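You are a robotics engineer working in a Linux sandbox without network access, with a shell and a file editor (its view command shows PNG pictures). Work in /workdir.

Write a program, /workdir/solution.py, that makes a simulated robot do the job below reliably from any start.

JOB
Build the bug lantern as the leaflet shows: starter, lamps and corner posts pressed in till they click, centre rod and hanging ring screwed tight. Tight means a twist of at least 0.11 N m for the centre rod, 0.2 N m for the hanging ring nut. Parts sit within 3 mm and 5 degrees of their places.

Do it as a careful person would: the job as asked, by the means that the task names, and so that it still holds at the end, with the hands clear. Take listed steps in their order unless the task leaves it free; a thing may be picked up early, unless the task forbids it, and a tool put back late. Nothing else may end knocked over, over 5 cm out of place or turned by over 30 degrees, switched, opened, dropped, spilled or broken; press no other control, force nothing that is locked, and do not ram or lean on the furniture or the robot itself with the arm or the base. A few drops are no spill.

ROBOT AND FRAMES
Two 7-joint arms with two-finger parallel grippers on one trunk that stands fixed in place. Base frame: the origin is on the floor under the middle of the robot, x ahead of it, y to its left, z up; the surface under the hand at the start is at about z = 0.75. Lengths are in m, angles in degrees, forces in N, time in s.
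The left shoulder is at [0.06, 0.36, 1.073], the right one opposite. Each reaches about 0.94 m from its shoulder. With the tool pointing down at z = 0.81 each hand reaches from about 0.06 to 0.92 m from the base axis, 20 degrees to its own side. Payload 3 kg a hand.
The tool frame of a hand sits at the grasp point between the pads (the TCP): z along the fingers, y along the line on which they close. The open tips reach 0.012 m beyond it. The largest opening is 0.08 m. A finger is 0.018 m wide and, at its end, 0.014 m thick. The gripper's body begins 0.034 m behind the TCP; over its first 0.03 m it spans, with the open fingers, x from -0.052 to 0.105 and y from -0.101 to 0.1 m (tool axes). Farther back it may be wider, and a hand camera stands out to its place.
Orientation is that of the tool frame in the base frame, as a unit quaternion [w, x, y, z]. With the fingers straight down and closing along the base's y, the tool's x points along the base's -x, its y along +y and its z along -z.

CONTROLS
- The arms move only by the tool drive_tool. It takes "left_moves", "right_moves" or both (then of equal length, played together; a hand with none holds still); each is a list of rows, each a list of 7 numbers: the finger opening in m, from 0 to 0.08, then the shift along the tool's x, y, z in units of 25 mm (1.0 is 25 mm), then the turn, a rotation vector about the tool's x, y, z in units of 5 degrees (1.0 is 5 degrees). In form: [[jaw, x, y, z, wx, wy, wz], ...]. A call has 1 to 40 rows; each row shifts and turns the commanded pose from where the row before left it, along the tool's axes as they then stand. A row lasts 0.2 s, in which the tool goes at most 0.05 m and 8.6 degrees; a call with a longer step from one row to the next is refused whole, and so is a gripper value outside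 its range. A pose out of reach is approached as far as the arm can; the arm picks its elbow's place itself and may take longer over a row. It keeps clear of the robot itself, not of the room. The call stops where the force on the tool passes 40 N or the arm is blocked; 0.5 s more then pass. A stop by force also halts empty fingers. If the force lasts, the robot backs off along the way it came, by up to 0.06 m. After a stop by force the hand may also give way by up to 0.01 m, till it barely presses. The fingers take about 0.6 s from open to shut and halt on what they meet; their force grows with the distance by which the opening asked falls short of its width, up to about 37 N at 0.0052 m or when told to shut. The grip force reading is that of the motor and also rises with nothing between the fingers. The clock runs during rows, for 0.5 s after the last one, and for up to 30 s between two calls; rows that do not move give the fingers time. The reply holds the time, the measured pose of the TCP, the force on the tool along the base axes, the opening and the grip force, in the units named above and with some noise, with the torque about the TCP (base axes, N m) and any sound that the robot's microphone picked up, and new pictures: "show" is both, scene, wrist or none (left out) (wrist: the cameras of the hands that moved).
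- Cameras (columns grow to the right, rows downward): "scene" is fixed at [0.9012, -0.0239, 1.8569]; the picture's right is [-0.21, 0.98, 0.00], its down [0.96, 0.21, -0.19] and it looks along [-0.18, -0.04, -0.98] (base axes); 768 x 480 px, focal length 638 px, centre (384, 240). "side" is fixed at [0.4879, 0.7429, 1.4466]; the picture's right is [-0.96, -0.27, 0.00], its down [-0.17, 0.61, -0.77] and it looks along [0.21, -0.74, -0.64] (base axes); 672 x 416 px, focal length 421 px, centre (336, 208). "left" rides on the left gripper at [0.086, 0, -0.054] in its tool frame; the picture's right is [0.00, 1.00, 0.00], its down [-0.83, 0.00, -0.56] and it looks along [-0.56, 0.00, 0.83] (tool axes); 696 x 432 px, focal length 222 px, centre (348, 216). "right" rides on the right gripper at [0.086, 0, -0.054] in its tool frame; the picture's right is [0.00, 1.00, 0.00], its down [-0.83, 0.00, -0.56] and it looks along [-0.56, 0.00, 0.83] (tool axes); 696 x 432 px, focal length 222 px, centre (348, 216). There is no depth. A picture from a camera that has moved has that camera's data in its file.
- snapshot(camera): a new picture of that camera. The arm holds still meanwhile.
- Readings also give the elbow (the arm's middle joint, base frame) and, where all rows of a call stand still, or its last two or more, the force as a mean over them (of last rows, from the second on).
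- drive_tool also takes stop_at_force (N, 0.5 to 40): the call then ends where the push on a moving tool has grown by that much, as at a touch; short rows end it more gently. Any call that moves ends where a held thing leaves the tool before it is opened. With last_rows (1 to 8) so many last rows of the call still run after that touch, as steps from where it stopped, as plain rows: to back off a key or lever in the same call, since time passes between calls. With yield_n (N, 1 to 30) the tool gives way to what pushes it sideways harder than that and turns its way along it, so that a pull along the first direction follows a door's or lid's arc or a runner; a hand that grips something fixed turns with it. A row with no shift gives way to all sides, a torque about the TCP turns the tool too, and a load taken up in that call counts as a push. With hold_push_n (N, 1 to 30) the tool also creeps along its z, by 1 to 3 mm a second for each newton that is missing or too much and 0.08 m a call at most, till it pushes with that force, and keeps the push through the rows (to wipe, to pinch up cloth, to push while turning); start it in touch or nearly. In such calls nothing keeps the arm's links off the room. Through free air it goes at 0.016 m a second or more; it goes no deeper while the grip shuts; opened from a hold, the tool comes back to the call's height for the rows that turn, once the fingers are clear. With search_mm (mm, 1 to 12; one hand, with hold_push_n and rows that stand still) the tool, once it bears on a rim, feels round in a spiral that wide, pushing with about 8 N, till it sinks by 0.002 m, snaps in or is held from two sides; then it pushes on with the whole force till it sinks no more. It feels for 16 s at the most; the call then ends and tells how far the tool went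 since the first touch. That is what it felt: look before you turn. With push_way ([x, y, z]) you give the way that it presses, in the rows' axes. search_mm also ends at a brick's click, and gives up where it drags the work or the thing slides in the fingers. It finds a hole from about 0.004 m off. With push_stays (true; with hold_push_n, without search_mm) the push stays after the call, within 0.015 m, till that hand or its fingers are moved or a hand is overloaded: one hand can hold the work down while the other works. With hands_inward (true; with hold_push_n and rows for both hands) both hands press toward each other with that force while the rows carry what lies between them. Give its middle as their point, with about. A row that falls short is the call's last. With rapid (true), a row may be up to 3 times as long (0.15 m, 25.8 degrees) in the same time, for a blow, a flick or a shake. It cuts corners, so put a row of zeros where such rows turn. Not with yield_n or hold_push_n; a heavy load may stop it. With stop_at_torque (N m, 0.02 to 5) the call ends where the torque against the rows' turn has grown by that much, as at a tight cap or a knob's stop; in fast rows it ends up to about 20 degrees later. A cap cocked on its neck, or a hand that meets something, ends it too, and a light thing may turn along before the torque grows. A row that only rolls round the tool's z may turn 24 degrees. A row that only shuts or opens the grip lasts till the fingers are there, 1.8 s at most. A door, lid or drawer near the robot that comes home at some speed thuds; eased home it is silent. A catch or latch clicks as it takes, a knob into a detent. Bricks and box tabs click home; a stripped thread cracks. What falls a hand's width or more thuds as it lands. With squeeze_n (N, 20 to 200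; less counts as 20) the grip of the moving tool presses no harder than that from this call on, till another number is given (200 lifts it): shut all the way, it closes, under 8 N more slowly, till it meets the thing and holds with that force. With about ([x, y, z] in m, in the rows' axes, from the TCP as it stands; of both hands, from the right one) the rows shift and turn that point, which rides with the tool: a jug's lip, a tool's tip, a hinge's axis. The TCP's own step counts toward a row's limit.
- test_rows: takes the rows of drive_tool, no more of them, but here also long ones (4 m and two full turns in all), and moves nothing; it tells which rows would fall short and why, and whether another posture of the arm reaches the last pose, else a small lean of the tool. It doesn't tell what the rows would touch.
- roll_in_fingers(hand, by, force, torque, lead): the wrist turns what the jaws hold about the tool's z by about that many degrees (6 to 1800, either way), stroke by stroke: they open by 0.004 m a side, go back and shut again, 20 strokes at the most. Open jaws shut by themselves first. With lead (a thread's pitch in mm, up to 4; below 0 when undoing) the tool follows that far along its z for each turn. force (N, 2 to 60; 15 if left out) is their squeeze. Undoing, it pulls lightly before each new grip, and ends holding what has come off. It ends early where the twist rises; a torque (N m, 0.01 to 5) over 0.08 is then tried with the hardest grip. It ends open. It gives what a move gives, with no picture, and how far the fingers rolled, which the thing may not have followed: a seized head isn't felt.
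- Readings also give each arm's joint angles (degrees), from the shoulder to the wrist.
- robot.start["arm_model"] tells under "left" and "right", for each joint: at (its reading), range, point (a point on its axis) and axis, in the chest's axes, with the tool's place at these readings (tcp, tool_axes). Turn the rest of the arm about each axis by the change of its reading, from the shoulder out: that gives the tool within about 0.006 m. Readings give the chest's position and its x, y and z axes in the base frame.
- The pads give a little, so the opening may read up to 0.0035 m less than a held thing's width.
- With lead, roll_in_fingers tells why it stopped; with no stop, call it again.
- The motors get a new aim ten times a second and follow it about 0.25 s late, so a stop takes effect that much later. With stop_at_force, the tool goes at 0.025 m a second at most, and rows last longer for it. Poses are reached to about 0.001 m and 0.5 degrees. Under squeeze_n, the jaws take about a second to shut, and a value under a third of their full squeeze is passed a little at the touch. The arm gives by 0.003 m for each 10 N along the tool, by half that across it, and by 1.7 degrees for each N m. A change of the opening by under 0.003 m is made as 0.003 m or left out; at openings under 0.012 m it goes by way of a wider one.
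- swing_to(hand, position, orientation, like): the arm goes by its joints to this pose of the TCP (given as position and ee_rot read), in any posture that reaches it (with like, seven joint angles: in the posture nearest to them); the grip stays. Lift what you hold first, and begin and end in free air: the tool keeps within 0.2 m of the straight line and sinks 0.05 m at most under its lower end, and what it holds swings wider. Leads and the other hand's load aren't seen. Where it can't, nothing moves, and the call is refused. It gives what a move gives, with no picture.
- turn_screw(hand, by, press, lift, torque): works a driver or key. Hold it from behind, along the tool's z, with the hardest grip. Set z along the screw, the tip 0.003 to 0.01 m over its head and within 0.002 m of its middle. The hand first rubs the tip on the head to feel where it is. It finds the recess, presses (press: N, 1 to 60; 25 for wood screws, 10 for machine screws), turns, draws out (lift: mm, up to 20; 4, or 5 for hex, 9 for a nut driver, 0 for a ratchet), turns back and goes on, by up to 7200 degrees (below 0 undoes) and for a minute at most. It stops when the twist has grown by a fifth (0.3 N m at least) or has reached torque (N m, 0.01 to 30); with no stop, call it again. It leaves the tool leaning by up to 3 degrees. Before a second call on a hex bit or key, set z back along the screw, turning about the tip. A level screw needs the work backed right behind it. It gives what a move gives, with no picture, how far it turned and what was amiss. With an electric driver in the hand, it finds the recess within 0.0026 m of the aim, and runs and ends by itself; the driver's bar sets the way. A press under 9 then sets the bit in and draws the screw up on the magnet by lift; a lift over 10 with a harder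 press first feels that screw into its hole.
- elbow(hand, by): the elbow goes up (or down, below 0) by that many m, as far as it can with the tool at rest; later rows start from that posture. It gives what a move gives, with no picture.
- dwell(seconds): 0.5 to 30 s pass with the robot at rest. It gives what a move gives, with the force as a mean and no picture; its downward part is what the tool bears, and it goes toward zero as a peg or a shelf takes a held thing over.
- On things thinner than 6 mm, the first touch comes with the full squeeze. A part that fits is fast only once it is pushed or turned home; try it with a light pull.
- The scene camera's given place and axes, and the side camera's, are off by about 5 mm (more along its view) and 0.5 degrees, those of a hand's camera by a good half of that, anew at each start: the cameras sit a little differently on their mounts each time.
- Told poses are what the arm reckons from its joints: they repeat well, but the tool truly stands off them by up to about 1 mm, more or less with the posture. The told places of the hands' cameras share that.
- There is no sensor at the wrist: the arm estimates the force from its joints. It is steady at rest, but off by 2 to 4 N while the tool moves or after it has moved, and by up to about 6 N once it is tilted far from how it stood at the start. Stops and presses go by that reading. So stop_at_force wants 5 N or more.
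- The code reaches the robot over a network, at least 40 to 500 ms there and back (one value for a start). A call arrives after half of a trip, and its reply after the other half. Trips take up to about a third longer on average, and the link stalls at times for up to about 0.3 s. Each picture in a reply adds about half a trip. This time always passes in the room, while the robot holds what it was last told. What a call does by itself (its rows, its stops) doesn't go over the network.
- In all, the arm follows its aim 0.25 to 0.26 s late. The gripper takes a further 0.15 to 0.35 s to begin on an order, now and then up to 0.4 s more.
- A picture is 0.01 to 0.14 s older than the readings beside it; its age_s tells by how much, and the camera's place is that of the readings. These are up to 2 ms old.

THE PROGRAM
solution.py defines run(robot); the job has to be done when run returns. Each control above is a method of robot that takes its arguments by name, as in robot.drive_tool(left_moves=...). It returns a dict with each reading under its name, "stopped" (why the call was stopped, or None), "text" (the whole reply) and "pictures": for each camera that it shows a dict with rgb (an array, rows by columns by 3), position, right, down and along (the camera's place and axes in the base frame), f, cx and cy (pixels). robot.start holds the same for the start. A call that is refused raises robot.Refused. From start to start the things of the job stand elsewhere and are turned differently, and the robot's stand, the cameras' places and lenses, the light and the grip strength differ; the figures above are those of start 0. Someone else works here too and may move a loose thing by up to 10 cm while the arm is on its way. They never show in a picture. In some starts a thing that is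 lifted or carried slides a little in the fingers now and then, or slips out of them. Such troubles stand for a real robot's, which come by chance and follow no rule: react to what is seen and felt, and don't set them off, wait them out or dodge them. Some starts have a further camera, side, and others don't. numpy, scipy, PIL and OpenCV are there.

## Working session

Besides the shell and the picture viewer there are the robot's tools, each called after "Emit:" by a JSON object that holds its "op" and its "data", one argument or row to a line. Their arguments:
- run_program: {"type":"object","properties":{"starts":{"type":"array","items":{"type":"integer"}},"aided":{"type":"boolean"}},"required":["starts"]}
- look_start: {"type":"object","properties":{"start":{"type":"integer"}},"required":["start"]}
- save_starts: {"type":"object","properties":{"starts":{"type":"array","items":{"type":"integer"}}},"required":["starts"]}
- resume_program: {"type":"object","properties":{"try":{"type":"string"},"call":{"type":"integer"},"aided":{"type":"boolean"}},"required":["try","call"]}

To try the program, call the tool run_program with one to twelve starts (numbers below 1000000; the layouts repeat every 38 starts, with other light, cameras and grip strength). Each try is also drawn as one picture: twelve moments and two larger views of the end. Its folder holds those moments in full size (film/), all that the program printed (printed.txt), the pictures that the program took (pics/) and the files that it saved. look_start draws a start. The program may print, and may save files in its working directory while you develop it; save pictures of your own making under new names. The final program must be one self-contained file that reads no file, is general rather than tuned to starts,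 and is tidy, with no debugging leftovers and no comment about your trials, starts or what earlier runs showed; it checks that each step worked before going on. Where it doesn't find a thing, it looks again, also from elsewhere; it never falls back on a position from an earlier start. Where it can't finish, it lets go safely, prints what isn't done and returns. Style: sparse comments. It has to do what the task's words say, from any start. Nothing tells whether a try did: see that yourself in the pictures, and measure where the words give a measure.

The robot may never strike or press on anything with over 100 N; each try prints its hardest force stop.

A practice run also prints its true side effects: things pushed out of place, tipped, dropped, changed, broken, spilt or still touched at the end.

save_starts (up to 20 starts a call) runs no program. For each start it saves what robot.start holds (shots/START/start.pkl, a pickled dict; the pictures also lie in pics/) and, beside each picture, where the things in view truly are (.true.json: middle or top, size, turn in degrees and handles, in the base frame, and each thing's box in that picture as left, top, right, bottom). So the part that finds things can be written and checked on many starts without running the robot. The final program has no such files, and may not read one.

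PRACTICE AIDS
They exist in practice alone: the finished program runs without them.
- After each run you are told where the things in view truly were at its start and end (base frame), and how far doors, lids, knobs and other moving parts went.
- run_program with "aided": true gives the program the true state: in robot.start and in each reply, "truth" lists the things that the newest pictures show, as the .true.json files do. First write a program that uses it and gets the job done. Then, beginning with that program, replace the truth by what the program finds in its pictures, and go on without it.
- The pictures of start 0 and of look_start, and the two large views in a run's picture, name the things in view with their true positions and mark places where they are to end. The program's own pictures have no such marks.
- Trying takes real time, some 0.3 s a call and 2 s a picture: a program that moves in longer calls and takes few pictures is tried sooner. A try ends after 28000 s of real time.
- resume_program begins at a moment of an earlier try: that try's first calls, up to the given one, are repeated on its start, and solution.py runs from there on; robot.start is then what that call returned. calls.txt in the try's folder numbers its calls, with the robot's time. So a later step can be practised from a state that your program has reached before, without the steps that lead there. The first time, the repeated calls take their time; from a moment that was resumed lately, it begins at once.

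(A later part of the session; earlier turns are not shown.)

```bash
cd /workdir; grep -v '^ *[0-9]* *[0-9]* *[0-9]*     #' runs/010_start305/log.txt | grep -v '  view ' | tail -n +231 | grep -v 'watcher\|refit rack' | awk '/ sight /{n++; if(n%2==0) next} {print}' | cut -c1-170 | cut -c7-
```

```text
 1013  178   refit base 0.70 [647.1 104.8 750. ] z[  0   0 100] yaw -91.5 ERR [ 0.1 -0.2 -1. ] tilt 0.1/0 yaw -91.5/-92.0
 1013  178   sight 0.73 [-1.5 -0.   1.   0.   0.1  0.1] ERR [ 1.8  0.4 -0.2] tilt 0.1/0 yaw -91.6/-92.0
 1013  178   line up [ -1.    0.4 -33.7] 0.2
 1019  178   lowered 0.5
 1028  178 DONE corner post q 0.78 [ 1.5  0.4 -1.  -0.7 -0.5 -0.4] ERR [-0.2 -0.1  0.1] tilt 0.1/0 yaw -91.5/-91.0
 1028  180 PICK corner post left spot(0,104,w20) at [  0.   0. 104.] along [  -0.    0. -100.] x [-100.    0.   -0.] skew 0 cost 3.9 lean 0 [ 2. 48.  0. 79.  0. 54.
 1044  181 PLACE corner post left [66. 66. 30.] early 0 cost 3.0 lean 0 room 12.0 [26. 44. -0. 81. -0. 55. 25.]
 1049  182   refit base 0.73 [647.5 104.5 750.1] z[  0   0 100] yaw -91.5 ERR [ 0.5 -0.6 -0.9] tilt 0.1/0 yaw -91.5/-92.0
 1049  182   sight 0.78 [-1.1 -0.   1.   0.1  0.  -0. ] ERR [ 1.6  0.3 -0.7] tilt 0.1/0 yaw -1.6/-2.0
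 1049  182   line up [  0.3  -0.8 -34.5] 0.3
 1055  182   lowered 0.9
 1064  183 DONE corner post q 0.66 [-3.3  0.7 -0.6  0.4  1.8  0.4] ERR [ 0.9 -0.4 -0.1] tilt 0.1/0 yaw -1.5/-2.0
 1064  184 PICK corner post left spot(0,104,w20) at [  0.  -0. 104.] along [  -0.    0. -100.] x [-100.    0.   -0.] skew 0 cost 5.2 lean 0 [ 8. 49.  0. 76.  0. 55.
 1080  184 PLACE corner post left [-66. -66.  30.] early 0 cost 4.2 lean 0 room 12.0 [ 20.  17.  -0. 126.  -0.  37.  18.]
 1084  185   refit base 0.85 [647.3 104.3 750. ] z[  0   0 100] yaw -91.8 ERR [ 0.3  0.2 -1. ] tilt 0.1/0 yaw -91.8/-92.0
 1084  186   sight 0.70 [-0.7  0.   1.  -0.2  0.2  0.1] ERR [ 1.4 -0.1  0.1] tilt 0.3/0 yaw -1.4/-1.0
 1084  186   line up [ -1.    1.3 -33.9] 0.4
 1090  186   lowered 0.5
 1098  186 DONE corner post q 0.63 [-1.5 -0.5  3.1  0.   0.6 -2.1] ERR [0.5 0.1 0.2] tilt 0.1/0 yaw -1.8/-2.0
 1098  187 PICK corner post left spot(0,104,w20) at [  0.  -0. 104.] along [  -0.    0. -100.] x [-100.    0.   -0.] skew 0 cost 5.2 lean 0 [-5. 48.  0. 78.  0. 54.
 1114  187 PLACE corner post left [ 66. -66.  30.] early 0 cost 4.3 lean 0 room 12.0 [ 32.  25.   0. 114.   0.  42.  30.]
 1130  188   refit base 0.82 [647.5 104.4 750. ] z[  0   0 100] yaw -91.6 ERR [ 0.5  0.4 -1. ] tilt 0.1/0 yaw -91.6/-92.0
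 1130  189   sight 0.66 [-0.   0.   0.2 -0.4  0.6 -0.2] ERR [ 0.8 -0.  -0.1] tilt 1.1/1 yaw -1.9/-2.0
 1130  189   line up [  1.4  -0.3 -33.9] 1.1
 1136  189   lowered 1.0
 1144  189 DONE corner post q 0.70 [-0.7  1.  -0.6  0.6  0.6  1.1] ERR [0.8 0.1 0. ] tilt 0.1/0 yaw -1.6/-2.0
 1144  192 PICK guard panel left spot(37,100,w3) at [ 37.   0. 100.] along [  -0.    0. -100.] x [-100.    0.   -0.] skew 0 cost 5.4 lean 0 [  0.  33.   0. 106.   0
 1162  192 PLACE guard panel left [ 0. 66. 44.] early 0 cost 3.3 lean 0 room 6.6 [ 24.  41.   0.  85.   0.  54. -67.]
 1167  193   refit base 0.90 [647.2 104.3 749.9] z[  0   0 100] yaw -91.7 ERR [ 0.2  0.3 -1.1] tilt 0.1/0 yaw -91.7/-92.0
 1167  193   sight 0.72 [ 0.8  0.1  0.3 -0.1 -0.5  0.2] ERR [ 0.5 -0.4  0.2] tilt 0.5/0 yaw -91.5/-91.0
 1167  193   line up [  -0.3   -0.9 -125.7] 0.6
 1177  193   lowered 0.5
 1180  193 DONE guard panel q 0.82 [-0.4  1.8  1.   0.9 -0.   0.2] ERR [ 0.2  0.2 -0.1] tilt 0.1/0 yaw -91.7/-92.0
 1180  195 PICK guard panel left spot(37,100,w3) at [ 37.  -0. 100.] along [  -0.    0. -100.] x [-100.    0.   -0.] skew 0 cost 6.6 lean 0 [-13.  35.   0. 101.   0
 1197  195 PLACE guard panel left [ -0. -66.  44.] early 0 cost 4.6 lean 0 room 6.7 [ 29.  22.  -0. 117.  -0.  41. -62.]
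 1203  196   refit base 1.09 [647.3 104.1 750. ] z[  0   0 100] yaw -91.7 ERR [ 0.3  0.1 -1. ] tilt 0.2/0 yaw -91.7/-92.0
 1203  197   sight 0.71 [ 0.7 -0.2  0.9  0.1  0.2  0.2] ERR [ 0.5 -0.1 -0.3] tilt 0.6/0 yaw -91.6/-91.0
 1203  197   line up [  -0.2    0.3 -124.3] 0.4
 1214  197   lowered -0.5
 1217  197 DONE guard panel q 0.74 [ 0.9  2.  -0.1  0.7 -0.1  0.3] ERR [0.3 0.8 0.1] tilt 0.2/0 yaw -91.7/-92.0
 1217  198 PICK guard panel left spot(37,100,w3) at [ 37.   0. 100.] along [   0.    0. -100.] x [-100.    0.    0.] skew 0 cost 6.9 lean 0 [ -9.  34.   0. 104.   0
 1233  199 PLACE guard panel left [-66.   0.  44.] early 0 cost 4.7 lean 0 room 3.3 [ 17.  30.  -0. 103.  -0.  47.  15.]
 1238  199   refit base 0.93 [647.2 104.2 749.9] z[  0   0 100] yaw -91.5 ERR [ 0.3  0.2 -1.1] tilt 0.2/0 yaw -91.5/-92.0
 1238  200   sight 0.84 [-0.  -0.1  0.7 -0.   0.   0.3] ERR [ 1.  -0.2  0.1] tilt 0.4/0 yaw -1.9/-2.0
 1238  200   line up [   0.9    1.6 -124.9] 0.5
 1248  200   lowered -0.6
 1251  200 DONE guard panel q 0.84 [ 0.2 -2.8 -0.2 -1.4  0.1 -0.1] ERR [ 0.  -0.1  0.1] tilt 0.2/0 yaw -1.5/-2.0
 1251  200 PICK guard panel left spot(37,100,w3) at [ 37.   0. 100.] along [  -0.    0. -100.] x [-100.    0.   -0.] skew 0 cost 6.7 lean 0 [ -4.  33.  -0. 105.  -0
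 1266  201 PLACE guard panel left [66. -0. 44.] early 0 cost 5.7 lean 0 room 1.9 [27. 38.  0. 89.  0. 53. 26.]
 1281  202   refit base 0.83 [647.9 104.2 749.7] z[  0   0 100] yaw -91.7 ERR [ 1.   0.1 -1.3] tilt 0.2/0 yaw -91.7/-92.0
 1281  202   sight 0.74 [-0.9 -0.1  1.   0.1  0.3  0.3] ERR [ 1.5  0.1 -0.2] tilt 0.2/0 yaw -1.9/-2.0
 1281  202   line up [   1.5    0.9 -125.1] 0.3
 1291  202   lowered -0.4
 1294  203 DONE guard panel q 0.70 [-2.   1.8  1.   0.8 -0.2  0.3] ERR [ 1.1 -0.  -0.4] tilt 0.2/0 yaw -1.7/-2.0
 1294  203 PICK roof right spot(0,36,w27.6) at [ 0.  0. 36.] along [  -0.    0. -100.] x [  -0. -100.    0.] skew 0 cost 5.0 lean 0 [ 22.  40.   0. 105.   0.  35. -
 1305  204   refit roof 1.44 [ 657.  -121.7  754.1] z[  0   0 100] yaw 0.2 ERR [0.1 2.3 0.1] tilt 0.1/0 yaw 0.2/90.0
 1314  204 PLACE roof right [  0.   0. 150.] early 0 cost 3.6 lean 0 room 12.0 [ 38.  45.   0.  72.   0.  64. -50.]
 1323  204   sight 0.70 [ 0.6  0.2 -0.3 -0.6  0.1 -0.1] ERR [ 0.5  1.7 -1.1] tilt 1.1/1 yaw -1.8/88.0
 1323  205   refit base 1.00 [647.6 102.9 749.8] z[  0   0 100] yaw -91.6 ERR [ 0.7 -1.1 -1.2] tilt 0.2/0 yaw -91.6/-92.0
 1323  205   line up [ -0.9   0.4 -61.3] 0.9
 1331  205   lowered 18.7
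 1333  205   sight 0.72 [-1.6 -0.3  1.1  0.3 -0.1  0. ] ERR [-1.   2.1 -0.9] tilt 0.6/0 yaw -1.7/88.0
 1333  205   refit base 1.01 [647.6 102.9 749.8] z[  0   0 100] yaw -91.5 ERR [ 0.6 -1.2 -1.2] tilt 0.2/0 yaw -91.5/-92.0
 1333  205   line up [ -1.1  -1.  -47.6] 0.5
 1339  205   lowered 31.8
 1341  206   sight 0.73 [-0.9 -0.8  1.3  0.2 -0.  -0. ] ERR [-0.9  2.2 -0.8] tilt 0.3/1 yaw -1.7/88.0
 1341  206   refit base 1.00 [647.7 102.9 749.9] z[  0   0 100] yaw -91.6 ERR [ 0.7 -1.2 -1.1] tilt 0.3/0 yaw -91.6/-92.0
 1341  206   line up [ -1.9  -1.8 -46.2] 0.2
 1344  206   sight 0.72 [-0.2 -0.9  1.  -0.1 -0.  -0. ] ERR [-1.   2.  -0.4] tilt 0.4/1 yaw -1.7/88.0
 1344  206   refit base 0.96 [647.6 103.  749.8] z[  0   0 100] yaw -91.6 ERR [ 0.6 -1.1 -1.2] tilt 0.3/0 yaw -91.6/-92.0
 1344  207   line up [  1.2   1.  -47.8] 0.3
 1351  207   lowered 32.8
 1353  207   sight 0.73 [-0.8 -0.9  1.   0.3  0.   0. ] ERR [-0.6  1.8 -0.2] tilt 0.4/0 yaw -1.2/89.0
 1353  207   refit base 0.96 [647.7 103.  749.8] z[  0   0 100] yaw -91.6 ERR [ 0.7 -1.1 -1.2] tilt 0.3/0 yaw -91.6/-92.0
 1353  207   line up [ -3.2  -0.6 -47.2] 0.6
 1356  208   sight 0.71 [-1.2 -0.8  1.2 -0.  -0.  -0. ] ERR [-0.9  2.5 -0.7] tilt 0.4/0 yaw -1.7/88.0
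 1356  208   refit base 0.97 [647.7 103.2 749.8] z[  0  -1 100] yaw -91.6 ERR [ 0.7 -0.9 -1.2] tilt 0.3/0 yaw -91.6/-92.0
 1356  208   line up [ -0.4  -0.4 -47.7] 0.2
 1365  208   lowered 18.9
 1367  208   sight 0.71 [-0.7 -0.3  1.2  0.4 -0.1 -0. ] ERR [-1.4  1.5 -1. ] tilt 0.3/1 yaw -1.2/89.0
 1367  208   refit base 0.98 [647.6 103.2 749.9] z[  0  -1 100] yaw -91.6 ERR [ 0.7 -0.9 -1.1] tilt 0.3/0 yaw -91.6/-92.0
 1367  208   line up [  1.1   0.4 -47.3] 0.5
 1376  208   lowered 18.6
 1377  209   sight 0.70 [-0.7 -0.6  1.2  0.4 -0.  -0. ] ERR [-1.1  2.  -0.8] tilt 1.0/1 yaw -1.9/88.0
 1377  209   refit base 0.96 [647.5 103.3 749.8] z[  0  -1 100] yaw -91.6 ERR [ 0.5 -0.9 -1.2] tilt 0.3/0 yaw -91.6/-92.0
 1377  209   line up [ -3.6  -0.4 -47.6] 0.8
 1380  209   sight 0.71 [-1.3 -0.7  1.2  0.1 -0.   0. ] ERR [-0.5  2.7 -1.1] tilt 0.2/0 yaw -1.9/88.0
 1380  210   refit base 1.00 [647.4 103.2 749.9] z[  0  -1 100] yaw -91.6 ERR [ 0.5 -0.9 -1.1] tilt 0.4/0 yaw -91.6/-92.0
 1380  210   line up [ -0.5  -0.5 -48.1] 0.3
 1390  210   lowered 18.7
 1391  210 SETBACK: the roof does not go in
 1394  210 PLACE roof right [  0.   0. 150.] early 0 cost 3.5 lean 0 room 12.0 [ 38.  44.  -0.  72.  -0.  63. -50.]
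 1396  210   sight 0.66 [-1.  -1.   1.  -0.1 -0.2  0. ] ERR [-0.2  1.9 -0.5] tilt 0.6/1 yaw -1.6/88.0
 1396  210   refit base 1.02 [647.7 103.3 749.9] z[  0  -1 100] yaw -91.6 ERR [ 0.8 -0.9 -1.1] tilt 0.3/0 yaw -91.6/-92.0
 1396  211   line up [ -0.3  -0.6 -59.6] 0.3
 1406  211   lowered 18.7
 1408  211   sight 0.66 [-1.1 -0.7  1.   0.6 -0.1 -0. ] ERR [-1.3  1.9 -0.8] tilt 1.1/1 yaw -1.7/88.0
 1408  211   refit base 1.05 [647.5 103.5 749.8] z[  0  -1 100] yaw -91.5 ERR [ 0.5 -0.6 -1.2] tilt 0.4/0 yaw -91.5/-92.0
 1408  211   line up [ -2.9   1.2 -47.7] 0.9
 1411  212   sight 0.66 [-1.6 -0.7  1.3  0.3 -0.   0. ] ERR [-1.1  2.5 -1. ] tilt 0.8/1 yaw -1.8/88.0
 1411  212   refit base 1.01 [647.5 103.4 749.9] z[  0  -1 100] yaw -91.5 ERR [ 0.6 -0.7 -1.1] tilt 0.4/0 yaw -91.5/-92.0
 1411  212   line up [ -0.1  -0.8 -48.2] 0.5
 1418  212   lowered 31.1
 1420  212   sight 0.67 [-1.3 -0.7  1.1  0.3  0.  -0. ] ERR [-0.9  2.2 -0.1] tilt 0.5/0 yaw -1.7/88.0
 1420  212   refit base 0.98 [647.4 103.4 750. ] z[  0  -1 100] yaw -91.6 ERR [ 0.5 -0.8 -1.1] tilt 0.4/0 yaw -91.6/-92.0
 1420  212   line up [ -1.5  -1.  -47. ] 0.3
 1430  212   lowered 18.4
 1432  213   sight 0.66 [-1.  -0.5  1.   0.3 -0.1 -0.1] ERR [-0.9  1.6 -0.6] tilt 0.8/1 yaw -1.4/89.0
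 1432  213   refit base 1.01 [647.7 103.3 750. ] z[  0  -1 100] yaw -91.6 ERR [ 0.7 -0.8 -1. ] tilt 0.4/0 yaw -91.6/-92.0
 1432  213   line up [ -2.7  -0.2 -47.3] 0.3
 1435  213   sight 0.66 [-1.2 -0.5  0.8  0.1 -0.  -0. ] ERR [-0.9  1.8 -0.9] tilt 0.5/1 yaw -1.5/89.0
 1435  214   refit base 1.10 [647.5 103.5 750. ] z[  0  -1 100] yaw -91.6 ERR [ 0.5 -0.6 -1. ] tilt 0.4/0 yaw -91.6/-92.0
 1435  214   line up [ -0.6  -0.3 -48.1] 0.2
 1442  214   lowered 18.6
 1444  214   sight 0.69 [-1.1 -0.7  1.   0.2 -0.  -0.1] ERR [-1.1  2.2 -0.7] tilt 0.9/0 yaw -1.3/89.0
 1444  214   refit base 1.05 [647.5 103.5 750. ] z[  0  -1 100] yaw -91.6 ERR [ 0.6 -0.7 -1. ] tilt 0.4/0 yaw -91.6/-92.0
 1444  214   line up [  0.1  -1.2 -47.3] 0.5
 1453  214   lowered 18.8
 1454  215   sight 0.71 [-0.9 -0.7  1.   0.4 -0.  -0. ] ERR [-1.9  2.4 -0.9] tilt 1.6/0 yaw -1.8/88.0
 1454  215   refit base 1.00 [647.7 103.5 750. ] z[  0  -1 100] yaw -91.6 ERR [ 0.7 -0.6 -1. ] tilt 0.4/0 yaw -91.6/-92.0
 1454  215   line up [ -2.4  -1.2 -47. ] 0.4
 1458  215   sight 0.73 [-0.8 -0.5  1.   0.3 -0.1 -0. ] ERR [-0.9  1.7 -0.2] tilt 2.6/1 yaw -1.2/89.0
 1458  215   refit base 1.05 [647.9 103.4 750. ] z[  0  -1 100] yaw -91.5 ERR [ 0.9 -0.8 -1. ] tilt 0.4/0 yaw -91.5/-92.0
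 1458  215   line up [ -4.7  -2.4 -48.5] 0.4
 1461  216   sight 0.71 [ 0.8  1.   0.7 -1.3 -0.   0.1] ERR [ 0.6  1.9 -0.4] tilt 4.7/1 yaw -1.7/88.0
 1461  216   refit base 1.07 [647.8 103.4 749.9] z[  0  -1 100] yaw -91.7 ERR [ 0.8 -0.7 -1.1] tilt 0.4/0 yaw -91.7/-92.0
 1461  216   line up [  2.8   2.8 -47.5] 1.2
 1472  216   lowered 18.5
 1473  216 SETBACK: the roof does not go in
 1476  216 PLACE roof right [  0.   0. 150.] early 0 cost 3.7 lean 8 room 12.0 [ 39.  44.  -0.  73.  -1.  62. -49.]
 1478  216   sight 0.76 [ 1.3  0.1  1.1  0.8 -0.   0. ] ERR [-1.2 -0.3 -0.4] tilt 7.9/1 yaw -1.7/88.0
 1478  217   refit base 0.97 [647.9 103.2 749.9] z[  0  -1 100] yaw -91.7 ERR [ 1.  -1.  -1.1] tilt 0.5/0 yaw -91.7/-92.0
 1478  217   line up [ -1.    0.5 -60.5] 0.9
 1484  217   lowered -2.7
 1488  217 DONE roof q 0.66 [ 0.1  4.1 -6.2  0.1  0.2  0.4] ERR [ 0.2 -3.1  5.9] tilt 0.5/0 yaw -1.7/88.0
 1488  221 PICK hanging ring right spot(0,11,w24) at [-3.  -0.3 14.3] along [ 96.   6. -27.] x [ 27. -22.  94.] skew -13.4972 cost 3.9 lean 16 [ 11.  68.   7.  57. 
 1498  221   refit hanging ring 1.03 [ 803.  -107.3  765.5] z[ 27 -96   0] yaw -0.7 
 1498  221 SETBACK: the hanging ring lies otherwise than it seemed to
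 1502  225 PICK hanging ring right spot(0,11,w24) at [-4.1 -0.  15.7] along [ 90.  15. -40.] x [-43.  31. -85.] skew -20.0693 cost 5.1 lean 25 [ 6. 65. 13. 65. 19. 
 1513  225   refit hanging ring 1.04 [ 802.6 -107.   765.5] z[ 34 -94   0] yaw 55.9 
 1528  225   sight 0.66 [-5.  -0.1 -0.3  0.1  1.7  1.1] 
 1528  225   sight 0.68 [-5.4  0.2 -0.1  4.   1.6  2.7] 
 1528  231 LAY hanging ring [ 637.7 -151.6  766.1] z[  -1 -100    0] yaw -143.9
 1545  231 PICK hanging ring right spot(0,11,w24) at [-4.2  0.  11. ] along [ 71.  -0. -71.] x [-71.   0. -71.] skew 0 cost 10.9 lean 45 [-14.  45.  27. 112.  53.  
 1548  232   refit hanging ring 1.00 [ 641.2 -150.1  766. ] z[  -3 -100    0] yaw 90.2 
 1557  232 PLACE hanging ring right [  0.   0. 190.] early 0 cost 7.7 lean 46 room 2.5 [ 13.  36.  25.  97.  47.  32. -95.]
 1566  232   refit base 0.44 [643.  102.9 749.9] z[  0  -1 100] yaw -90.0 ERR [-4.  -1.3 -1.1] tilt 0.5/0 yaw -90.0/-92.0
 1566  233   refit base 0.82 [637.6 118.6 749.9] z[  0  -1 100] yaw -91.0 ERR [-9.3 14.5 -1.1] tilt 0.5/0 yaw -91.0/-92.0
 1566  233   sight 0.55 [-3.2  0.   1.2  1.3  0.1 -0.1] 
 1566  233   line up [-11.2  12.6 -22.1] 1.3
 1570  233   refit base 0.67 [631.  119.  749.7] z[  0  -1 100] yaw -90.9 ERR [-16.   14.8  -1.3] tilt 0.5/0 yaw -90.9/-92.0
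 1570  234   sight 0.53 [ 0.7  0.3 -0.6  0.5  0.6  0.7] 
 1570  234   line up [-6.7  0.6 -8.3] 0.6
 1573  234   refit base 0.41 [629.2 123.  749.8] z[  0  -1 100] yaw -90.2 ERR [-17.7  18.8  -1.2] tilt 0.5/0 yaw -90.2/-92.0
 1573  234   refit base 0.65 [627.  115.9 750.4] z[  0  -1 100] yaw -90.6 ERR [-20.   11.7  -0.6] tilt 0.5/0 yaw -90.6/-92.0
 1573  235   sight 0.53 [-0.1  0.  -0.   0.8  0.1  0.9] 
 1573  235   line up [-4.7 -2.8 -7.4] 0.7
 1579  235   lowered -0.5
 1587  235 DONE hanging ring q 0.30 [ 0.8 -1.2  0.8 -0.1 -2.7 -0.9] 
 1587  235 PICK hanging ring right spot(0,45,w4.4) at [ 0.  0. 45.] along [  -0.    0. -100.] x [  -0. -100.    0.] skew 0 cost 1.1 lean 0 [ 40.  39.   0.  74.   0.
 1598  236   refit base 0.26 [627.3 109.6 750.2] z[  0  -1 100] yaw -90.8 ERR [-25.8  14.5  -0.8] tilt 0.5/0 yaw -90.8/-98.0
 1613  240   seek base 0.42 [645.1 110.3 751.8] z[  0   0 100] yaw 84.4 ERR [-8.  15.2  0.8] tilt 0.2/0 yaw 84.4/-98.0
 1649  252   seek base 0.42 [638.  112.6 751.1] z[  0   1 100] yaw 8.0 ERR [-15.1  17.9   0.1] tilt 0.8/0 yaw 8.0/-98.0
 1690  265   seek base 0.67 [650.5  93.6 748.6] z[ -1  -1 100] yaw -94.5 ERR [-2.8 -1.5 -2.4] tilt 0.9/0 yaw -94.5/-98.0
 1690  265   refit base 0.77 [650.2  93.2 749.8] z[  0   0 100] yaw -95.2 ERR [-2.8 -1.9 -1.2] tilt 0.0/0 yaw -95.2/-98.0
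 1690  265 SETBACK: the hanging ring had moved
 1704  265 PICK hanging ring right spot(0,45,w4.4) at [ 0.  0. 45.] along [  -0.    0. -100.] x [  -0. -100.    0.] skew 0 cost 1.2 lean 0 [ 37.  41.   0.  71.   0.
 1710  265   refit base 0.60 [655.3  92.1 749.9] z[  0   0 100] yaw -96.4 ERR [ 2.3 -2.9 -1.1] tilt 0.1/0 yaw -96.4/-98.0
 1718  265 bad gap 0.0
 1722  265 SETBACK: the jaws missed the hanging ring
 1724  265 PICK hanging ring right spot(0,45,w4.4) at [ 0.  0. 45.] along [  -0.    0. -100.] x [  -0. -100.    0.] skew 0 cost 1.0 lean 0 [ 37.  42.   0.  69.   0.
 1726  266   refit base 0.66 [655.6  91.2 749.7] z[  0   0 100] yaw -96.9 ERR [ 2.6 -3.9 -1.3] tilt 0.2/0 yaw -96.9/-98.0
 1735  266 bad gap 0.0
 1738  266 SETBACK: the jaws missed the hanging ring
 1741  266 PICK hanging ring right spot(0,45,w4.4) at [ 0.  0. 45.] along [  -0.    0. -100.] x [  -0. -100.    0.] skew 0 cost 1.0 lean 0 [ 37.  42.   0.  69.   0.
 1743  266   refit base 0.65 [655.6  91.1 749.8] z[  1   0 100] yaw -97.1 ERR [ 2.7 -3.9 -1.2] tilt 0.3/0 yaw -97.1/-98.0
 1751  266 bad gap 0.0
 1754  266 SETBACK: the jaws missed the hanging ring
 1756  266 PICK hanging ring right spot(0,45,w4.4) at [ 0.  0. 45.] along [  -0.    0. -100.] x [  -0. -100.    0.] skew 0 cost 1.0 lean 0 [ 37.  42.   0.  69.   0.
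 1758  266   refit base 0.61 [655.7  91.1 749.9] z[  1   0 100] yaw -96.9 ERR [ 2.8 -3.9 -1.1] tilt 0.4/0 yaw -96.9/-98.0
 1767  266 bad gap 0.0
 1770  266 SETBACK: the jaws missed the hanging ring
 1773  266 PICK hanging ring right spot(0,45,w4.4) at [ 0.  0. 45.] along [  -0.    0. -100.] x [  -0. -100.    0.] skew 0 cost 1.0 lean 0 [ 37.  42.   0.  69.   0.
 1775  267   refit base 0.75 [655.6  91.1 749.6] z[  1   0 100] yaw -97.2 ERR [ 2.7 -3.9 -1.4] tilt 0.4/0 yaw -97.2/-98.0
 1783  267 bad gap 0.0
 1786  267 SETBACK: the jaws missed the hanging ring
 1789  267 PICK hanging ring right spot(0,45,w4.4) at [ 0.  0. 45.] along [  -0.    0. -100.] x [  -0. -100.    0.] skew 0 cost 1.0 lean 0 [ 37.  42.   0.  69.   0.
 1791  267   refit base 0.65 [655.2  91.2 749.7] z[  1   0 100] yaw -96.8 ERR [ 2.3 -3.8 -1.3] tilt 0.5/0 yaw -96.8/-98.0
 1799  267 bad gap 0.0
 1802  267 SETBACK: the jaws missed the hanging ring
 1802  267 GAVE UP too many setbacks
 1809  267 FINISHED
```

```bash
cd /workdir; cat > tmp/lg.sh <<'EOF'
#!/bin/bash
# condensed log
grep -v '^ *[0-9]* *[0-9]* *[0-9]*     #' $1/log.txt | grep -v '  view ' | grep -v 'watcher \[\|refit rack' | awk '/ sight /{n++; if(n%2==0) next} {print}' | sed -E 's/^ *[0-9]+ +([0-9]+) +[0-9]+/\1/; s/ +/ /g; s/z\[ ?-?[01] -?[01] 100\]//' | cut -c1-${2:-150}
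EOF
chmod +x tmp/lg.sh; tmp/lg.sh runs/010_start326 | grep -v 'refit base\| sight\|line up' | head -150
```

```text
0 seek base 1.18 [726. -9.6 749.7]  yaw 84.9 ERR [-0.9 -0.6 -1.3] tilt 0.4/0 yaw 84.9/85.0
67 seek base 1.11 [726.9 -9.7 749. ]  yaw 85.1 ERR [-0.4 -0.6 -2. ] tilt 0.6/0 yaw 85.1/85.0
67 mount left [-0.25, 0.68, 0.16, 0.0, 0.08, 0.18]
67 mount right [1.15, 1.59, -1.68, -0.06, -0.03, -0.15]
67 seek rack 1.13 [759.9 280. 749.5]  yaw -0.2 
67 seek tray 0.14 [ 791.3 -352.4 750.9] z[ 2 0 100] yaw -43.3 
132 seek tray 0.00 
168 seek tray 0.00 
168 SETBACK: the tray is nowhere to be seen
174 seek base 1.16 [726.2 -9.5 749.6]  yaw 84.9 ERR [-0.8 -0.6 -1.4] tilt 0.3/0 yaw 84.9/85.0
214 seek base 1.12 [726.8 -9.7 749.1]  yaw 84.9 ERR [-0.4 -0.7 -1.9] tilt 0.6/0 yaw 84.9/85.0
214 mount left [-0.2, 0.62, 0.2, -0.03, 0.06, 0.19]
214 mount right [1.17, 1.54, -1.66, -0.09, -0.04, -0.15]
214 seek rack 1.15 [759.8 279.9 749.6]  yaw -0.1 
214 seek tray 0.14 [923.7 93.9 752.5]  yaw 20.8 
271 seek tray 0.78 [ 755.5 -286.2 749.1] z[ -1 -2 100] yaw 1.2 
271 refit tray 0.63 [ 755.2 -286.7 749.9]  yaw 1.0 
271 seek leaflet 0.12 [931.2 129.7 752.6]  yaw -7.5 
271 seek roof 1.05 [ 730.1 -217.7 753.1]  yaw -179.4 ERR [ 1.1 -0.7 -0.9] tilt 0.1/0 yaw -179.4/0.0
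271 refit roof 1.03 [ 730. -217.6 753.8]  yaw -179.4 ERR [ 1.1 -0.6 -0.2] tilt 0.1/0 yaw -179.4/0.0
271 seek lamp 1.23 [ 878.9 -482.4 760.2] z[87 48 -3] yaw 170.4 ERR [-1.2 1. 0.7] tilt 91.7/92 yaw 170.4/29.0
271 refit lamp 1.12 [ 879.3 -482.4 759.7] z[88 48 -3] yaw -151.5 ERR [-0.7 0.8 -0.2] tilt 92.0/92 yaw -151.5/29.0
271 seek lamp 1.25 [ 817.2 -388.5 753. ]  yaw 98.2 ERR [ 1.2 -0.7 -0.5] tilt 0.3/0 yaw 98.2/101.0
271 refit lamp 1.23 [ 816.9 -388.5 753.9]  yaw 98.2 ERR [ 0.8 -0.6 0.4] tilt 0.0/0 yaw 98.2/101.0
271 seek starter 1.33 [ 666.1 -411.7 751.5] z[ 2 -1 100] yaw -88.8 ERR [ 0.4 -0.8 -2.5] tilt 1.2/0 yaw -88.8/0.0
271 refit starter 1.20 [ 666.5 -411.3 753.2]  yaw -90.4 ERR [ 0.5 -0.3 -0.8] tilt 0.0/0 yaw -90.4/0.0
271 seek hanging ring 0.32 [570.2 589.2 769.4] z[ 13 -99 -2] yaw 7.4 
271 PICK base right spot(28,45,w67) at [28. 0. 45.] along [ -0. 0. -100.] x [-100. 0. -0.] skew 0 cost 1.5 lean 0 [ 29. 62. -0. 63. -0. 55. -56.]
323 PICK centre rod right spot(0,134,w5) at [ 0. 0. 134.] along [ -0. 0. -100.] x [-50. -87. -0.] skew 0 cost 5.3 lean 0 [ 2. 60. 0. 51. 0. 69. -59.]
330 refit tray 0.99 [ 754.8 -287.7 750.4]  yaw 0.9 
340 PLACE centre rod right [ 0. 0. 36.] early 0 cost 3.6 lean 0 room 12.0 [ 29. 42. 0. 78. 0. 59. -91.]
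355 lowered 1.2
363 DONE centre rod q 0.73 [-0.5 -0.7 0.6 0.1 0.5 -0. ] ERR [ 0.1 -1.1 -0.9] tilt 0.0/0 yaw 0.4/-1.0
363 PICK centre rod right spot(0,134,w5) at [ 0. 0. 134.] along [ -0. -0. -100.] x [ 50. -87. 0.] skew 0 cost 1.1 lean 0 [ 29. 42. -0. 79. -0. 59. -92
387 STROKE 1 turned 179.6 False twist -0.010
402 STROKE 2 turned 179.6 False twist 0.040
418 STROKE 3 turned 180.0 False twist 0.040
432 STROKE 4 turned 179.7 False twist 0.090
432 SCREW height 33.1 q 0.69 ERR [ 0.4 -0.6 -0.9] tilt 0.1/0 yaw 90.6/-2.0 base ERR [ 0.1 -1.1 -2. ] tilt 0.0/0 yaw 90.4/90.0
450 STROKE 5 turned 179.8 False twist 0.000
465 STROKE 6 turned 179.8 False twist -0.010
480 STROKE 7 turned 179.6 False twist -0.080
495 STROKE 8 turned 180.0 False twist 0.000
495 SCREW height 31.3 q 0.72 ERR [ 0.1 -0.9 -0.7] tilt 0.3/0 yaw 89.4/-2.0 base ERR [ 0.1 -1.1 -2. ] tilt 0.0/0 yaw 90.4/90.0
514 STROKE 9 turned 179.8 False twist 0.100
532 STROKE 10 turned 179.7 False twist -0.150
548 STROKE 11 turned 179.8 False twist -0.050
564 STROKE 12 turned 106.7 True twist -0.010
572 STROKE 12 turned 21.1 True twist -0.050
581 STROKE 12 turned 6.6 True twist 0.110
590 STROKE 12 turned 14.5 True twist -0.010
591 SCREW height 31.5 q 0.72 ERR [-0.9 -0.9 1.5] tilt 0.0/0 yaw 89.9/63.0 base ERR [ 0.1 -1.1 -2. ] tilt 0.0/0 yaw 90.4/90.0
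608 the twist at the wrist rose to the torque asked for
608 SCREW height 29.6 q 0.71 ERR [-0.5 -0.8 -0.4] tilt 0.4/0 yaw 91.1/60.0 base ERR [ 0.1 -1.1 -2. ] tilt 0.0/0 yaw 90.4/90.0
614 DONE centre rod q 0.72 [-2.2 1.6 0.3 0.6 1. -0.1] ERR [ 0.1 -1.1 -1. ] tilt 0.0/0 yaw 0.4/60.0
614 PICK starter right spot(0,31,w20.8) at [ 0. -0. 31.] along [-43. 25. -87.] x [-75. 43. 50.] skew 0 cost 9.2 lean 30 [-30. 38. 23. 117. 40. 22. 71.
622 refit starter 1.36 [ 666.1 -412.2 752.9]  yaw -89.1 ERR [ 0.1 -1.2 -1.1] tilt 0.0/0 yaw -89.1/0.0
632 PLACE starter right [ 0. -48. 30.] early 0 cost 6.9 lean 30 room 2.1 [15. 69. 11. 49. 20. 69. 71.]
646 lowered 1.9
658 NO CLICK
662 DONE starter q 0.80 [-0. -0.1 0.9 -0.2 0.4 0.1] ERR [ 0.3 -1.8 -2.5] tilt 0.0/0 yaw -29.9/59.0
662 PICK lamp right spot(0,91,w27) at [-0. 0. 91.] along [ 0. -0. -100.] x [100. 0. -0.] skew 0 cost 4.5 lean 0 [-2. 54. 0. 70. 0. 57. 80.]
670 refit lamp 1.00 [ 816.5 -389.8 753.9]  yaw 101.2 ERR [ 0.4 -1.9 0.4] tilt 0.1/0 yaw 101.2/101.0
680 PLACE lamp right [34. 0. 30.] early 0 cost 3.2 lean 0 room 4.1 [ 31. 50. 0. 73. 0. 57. -59.]
702 lowered 2.9
716 DONE lamp q 0.72 [ 1.9 0.3 2.2 0.6 -1.1 -0. ] ERR [ 0.3 -1.2 -1.9] tilt 0.1/0 yaw -89.9/-90.0
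716 PICK lamp right spot(0,42,w27) at [-7.7 1.6 35. ] along [ 88. -16. 44.] x [ 47. 33. -82.] skew -21.748 cost 7.5 lean 26 [-10. 76. 5. 49. 5. 30. -2
729 refit lamp 0.86 [ 881.7 -484.5 758.8] z[87 50 -3] yaw -151.5 ERR [ 1.3 -0.5 -0.9] tilt 91.9/92 yaw -151.5/29.0
741 LAY lamp [ 678.6 -424.2 763.8] z[ 1 100 -3] yaw -90.3
763 PICK lamp right spot(0,91,w27) at [-9.7 0. 90.7] along [ 87. 0. -50.] x [-50. 0. -87.] skew 0 cost 12.1 lean 32 [ 23. 44. -15. 104. -31. 44. -55.]
767 refit lamp 0.81 [ 678.3 -428.7 763.9] z[ 8 100 -3] yaw -94.6 ERR [ 0.6 -0.4 -13.9] tilt 92.0/75 yaw -94.6/-94.0
777 bad gap 22.700000000000003
780 SETBACK: the jaws missed the lamp
783 PICK lamp right spot(0,91,w27) at [-13.7 -0. 90.5] along [ 87. 0. -50.] x [-50. 0. -87.] skew 0 cost 12.6 lean 32 [ 21. 45. -14. 101. -29. 48. -53
785 refit lamp 0.92 [ 677.8 -432.9 763.9] z[13 99 -3] yaw -97.6 ERR [ 0.8 -0.9 -12.9] tilt 92.0/76 yaw -97.6/-97.0
795 PLACE lamp right [-34. 0. 30.] early 0 cost 9.0 lean 60 room 12.0 [ -9. 47. 30. 96. 59. 45. -125.]
813 lowered 3.5
824 DONE lamp q 0.58 [ 1.7 0.4 -0.1 0.2 0.8 0.2] ERR [ 0.6 -0.3 -1. ] tilt 0.0/0 yaw 90.1/-90.0
824 PICK wire grid left spot(-16,96,w3) at [-16. 0. 96.] along [ 50. 0. -87.] x [-87. 0. -50.] skew 0 cost 11.9 lean 30 [ 28. 33. -16. 121. -15. -2. 3
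846 PLACE wire grid left [ -0. -28.5 30. ] early 7 cost 9.5 lean 30 room 1.6 [ 12. 46. 15. 84. 26. 42. -87.]
870 lowered -0.4
873 DONE wire grid q 0.77 [ 0.8 0.3 -1.6 -0.1 -0.9 0.2] ERR [-1.4 -0.8 -0.3] tilt 0.0/0 yaw -90.2/-90.0
873 PICK wire grid left spot(-16,96,w3) at [-16. -0. 96.] along [ 50. 0. -87.] x [-87. 0. -50.] skew 0 cost 12.5 lean 30 [ 34. 35. -18. 117. -19. 1. 4
893 PLACE wire grid left [ 0. 28.5 30. ] early 7 cost 10.0 lean 30 room 1.4 [ 12. 37. 17. 100. 31. 36. -90.]
907 lowered -0.3
911 DONE wire grid q 0.76 [ 1.9 -0.8 -0.5 0. -0.2 0.2] ERR [-0.1 0.5 0. ] tilt 0.1/0 yaw -90.2/-90.0
911 PICK corner post left spot(0,104,w20) at [ -0. 0. 104.] along [ 0. -0. -100.] x [ 0. 100. 0.] skew 0 cost 4.2 lean 0 [ 3. 61. -0. 54. -0. 65. -87.
929 PLACE corner post left [ 66. -66. 30.] early 0 cost 2.9 lean 0 room 12.0 [ 23. 53. 0. 65. 0. 62. -67.]
942 lowered -0.0
959 DONE corner post q 0.62 [-1. -0.2 -1.4 0.4 0.4 0.7] ERR [-0.7 0.6 0. ] tilt 0.1/0 yaw -0.1/0.0
959 PICK corner post left spot(0,104,w20) at [ 0. 0. 104.] along [ 0. 26. -97.] x [ 0. 97. 26.] skew 0 cost 5.2 lean 15 [ 4. 61. -6. 55. -11. 65. -85.
977 PLACE corner post left [-66. -66. 30.] early 0 cost 3.7 lean 15 room 12.0 [ 35. 61. -4. 55. -6. 53. -144.]
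994 lowered 0.5
1008 DONE corner post q 0.62 [-0.8 3.2 -1.4 0.6 0.5 1.2] ERR [-0.8 1.5 -0.4] tilt 0.1/0 yaw -89.9/-90.0
1008 PICK corner post left spot(0,104,w20) at [ 0. -0. 104.] along [ 0. -0. -100.] x [100. -0. 0.] skew 0 cost 6.2 lean 0 [ 9. 64. -0. 49. -0. 67. -17
1025 PLACE corner post left [66. 66. 30.] early 0 cost 4.2 lean 0 room 12.0 [ 28. 30. -0. 105. -0. 45. -152.]
1036 lowered 0.1
1048 DONE corner post q 0.60 [ 1.5 1.1 3. 0.8 0.2 -0.7] ERR [-1.3 1. 0.1] tilt 0.1/0 yaw -0.1/0.0
1048 PICK corner post left spot(0,104,w20) at [ -0. 0. 104.] along [ 26. -0. -97.] x [97. -0. 26.] skew 0 cost 6.2 lean 15 [ 16. 56. -2. 68. -3. 42. -
1065 PLACE corner post left [-66. 66. 30.] early 0 cost 4.7 lean 15 room 12.0 [ 43. 37. -6. 96. -10. 35. -134.]
1088 lowered 0.3
1103 DONE corner post q 0.69 [-0.8 0.2 -2.5 0.3 -0.2 1.4] ERR [-0.5 1.1 -0. ] tilt 0.2/0 yaw 0.1/0.0
1103 PICK guard panel left spot(37,100,w3) at [ 37. -0. 100.] along [ -0. -0. -100.] x [100. -0. 0.] skew 0 cost 5.4 lean 0 [ 8. 42. -0. 90. -0. 49. -
1121 PLACE guard panel left [ -0. -66. 44.] early 0 cost 3.5 lean 0 room 6.7 [ 25. 56. -0. 58. -0. 66. -65.]
1138 lowered -0.3
1142 DONE guard panel q 0.77 [ 1. 2.1 -1.5 0.7 0.4 -0.5] ERR [ 0. 0.8 -0.1] tilt 0.2/0 yaw 89.9/90.0
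1142 PICK guard panel left spot(37,100,w3) at [ 37. -0. 100.] along [ -0. 0. -100.] x [-100. 0. -0.] skew 0 cost 6.6 lean 0 [-4. 41. -0. 92. -0. 48. -
1161 PLACE guard panel left [ 0. 66. 44.] early 0 cost 4.6 lean 0 room 7.1 [ 35. 38. -0. 89. -0. 53. -55.]
1182 lowered -0.2
1186 DONE guard panel q 0.77 [-0.5 0.1 -0.8 0.1 1. -0.1] ERR [-0.3 -0.5 -0.3] tilt 0.2/0 yaw -90.1/-90.0
1186 PICK guard panel left spot(37,100,w3) at [ 37. 0. 100.] along [ -0. 0. -100.] x [-100. 0. -0.] skew 0 cost 7.0 lean 0 [ 0. 40. -0. 92. -0. 48. 0.
1204 PLACE guard panel left [66. -0. 44.] early 0 cost 4.8 lean 0 room 3.1 [24. 46. -0. 76. -0. 58. 24.]
1219 lowered -0.4
1224 DONE guard panel q 0.70 [-0.8 1.6 -1.1 0.9 -0.5 -0.1] ERR [ 1. 0.6 -0.3] tilt 0.2/0 yaw -0.2/0.0
1224 PICK guard panel left spot(-37,100,w3) at [-37. 0. 100.] along [ 0. 0. -100.] x [-100. 0. 0.] skew 0 cost 6.7 lean 0 [ 5. 30. -0. 111. -0. 39. 5.
1240 PLACE guard panel left [-66. 0. 44.] early 0 cost 4.8 lean 0 room 3.1 [35. 46. 0. 75. 0. 59. 35.]
1256 lowered -0.3
1260 DONE guard panel q 0.62 [ 1. 0.9 -0.8 0.4 -0.1 0.2] ERR [ 0.1 0.4 -0.7] tilt 0.2/0 yaw -0.2/0.0
1260 PICK roof right spot(0,36,w27.6) at [-0. -0. 36.] along [ 0. -0. -100.] x [ 0. 100. 0.] skew 0 cost 5.1 lean 0 [ 12. 46. 0. 93. 0. 41. -79.]
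1271 refit roof 1.34 [ 729.4 -218.1 753.9]  yaw -179.5 ERR [ 0.4 -1.1 -0.1] tilt 0.0/0 yaw -179.5/0.0
1280 PLACE roof right [ 0. 0. 150.] early 0 cost 3.5 lean 0 room 12.0 [ 29. 41. 0. 78. 0. 61. -61.]
1303 lowered 14.9
1320 lowered 19.5
1335 lowered -1.5
1339 DONE roof q 0.68 [-0.3 0.6 -5.4 0.1 0.2 0.3] ERR [-0.4 -0.1 4.9] tilt 0.2/0 yaw -179.8/0.0
1382 seek hanging ring 1.11 [ 689.3 -354.3 764.6] z[12 99 -1] yaw -16.6 
1382 refit hanging ring 1.09 [ 689.1 -353.9 765.8] z[12 99 0] yaw 50.7 
1382 PICK hanging ring right spot(0,11,w24) at [-8.2 -0. 11. ] along [ 71. 0. -71.] x [-71. -0. -71.] skew 0 cost 11.2 lean 45 [ 25. 51. -16. 93. -34.
1396 refit hanging ring 1.02 [ 688.9 -354.8 765.5] z[12 99 0] yaw 76.5 
1405 PLACE hanging ring right [ 0. 0. 190.] early 0 cost 6.9 lean 45 room 2.2 [ 8. 49. 15. 70. 34. 75. -113.]
1421 SETBACK: the hanging ring has shifted in the fingers
1427 PLACE hanging ring right [ 0. 0. 190.] early 0 cost 8.3 lean 46 room 1.1 [ -2. 34. 36. 107. 51. 9. -87.]
1457 seek base 0.60 [693.6 10.5 752.1] z[ 0 -3 100] yaw 92.3 ERR [-8.5 15.7 1.1] tilt 1.9/0 yaw 92.3/90.0
1457 SETBACK: the base had moved
1466 PLACE hanging ring right [ 0. 0. 190.] early 0 cost 7.7 lean 45 room 1.5 [ 1. 34. 33. 106. 49. 12. -84.]
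1486 lowered -2.6
1494 DONE hanging ring q 0.26 [-2.8 -2.3 -2. -2.7 0.7 -1.2] 
1494 PICK hanging ring left spot(0,45,w4.4) at [ 0. 0. 45.] along [ -0. 0. -100.] x [ -0. -100. 0.] skew 0 cost 3.4 lean 0 [ 49. 41. -28. 76. 19. 68. 
1520 seek base 0.62 [631.9 -6.2 745.5]  yaw 180.0 ERR [-69.9 -0.2 -5.5] tilt 0.6/0 yaw 180.0/90.0
1520 SETBACK: the hanging ring had moved
1529 PICK hanging ring left spot(0,45,w4.4) at [ 0. 0. 45.] along [ 0. -0. -100.] x [ 0. 100. 0.] skew 0 cost 1.0 lean 0 [33. 27. -0. 93. 0. 60. 33.]
1547 seek base 0.56 [697.5 7.1 751.6] z[ 0 -2 100] yaw 3.7 ERR [-4.5 12.6 0.6] tilt 1.2/0 yaw 3.7/90.0
1547 SETBACK: the hanging ring had moved
1556 PICK hanging ring right spot(0,45,w4.4) at [ 0. 0. 45.] along [ 0. -0. -100.] x [ 0. 100. 0.] skew 0 cost 1.3 lean 0 [ 30. 39. -0. 75. -0. 67. -1
1582 seek base 0.61 [678.8 -2. 747.2] z[ 1 -3 100] yaw 180.0 ERR [-23.1 3.4 -3.8] tilt 1.6/0 yaw 180.0/90.0
1582 SETBACK: the hanging ring had moved
1591 PICK hanging ring left spot(0,45,w4.4) at [ 0. 0. 45.] along [ 0. -0. -100.] x [ 0. 100. 0.] skew 0 cost 1.0 lean 0 [30. 35. 0. 81. 0. 64. 30.]
1604 bad gap 0.0
1607 SETBACK: the jaws missed the hanging ring
1610 PICK hanging ring left spot(0,45,w4.4) at [ 0. 0. 45.] along [ 0. -0. -100.] x [ 0. 100. 0.] skew 0 cost 1.0 lean 0 [31. 34. 0. 82. -0. 64. 31.]
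```

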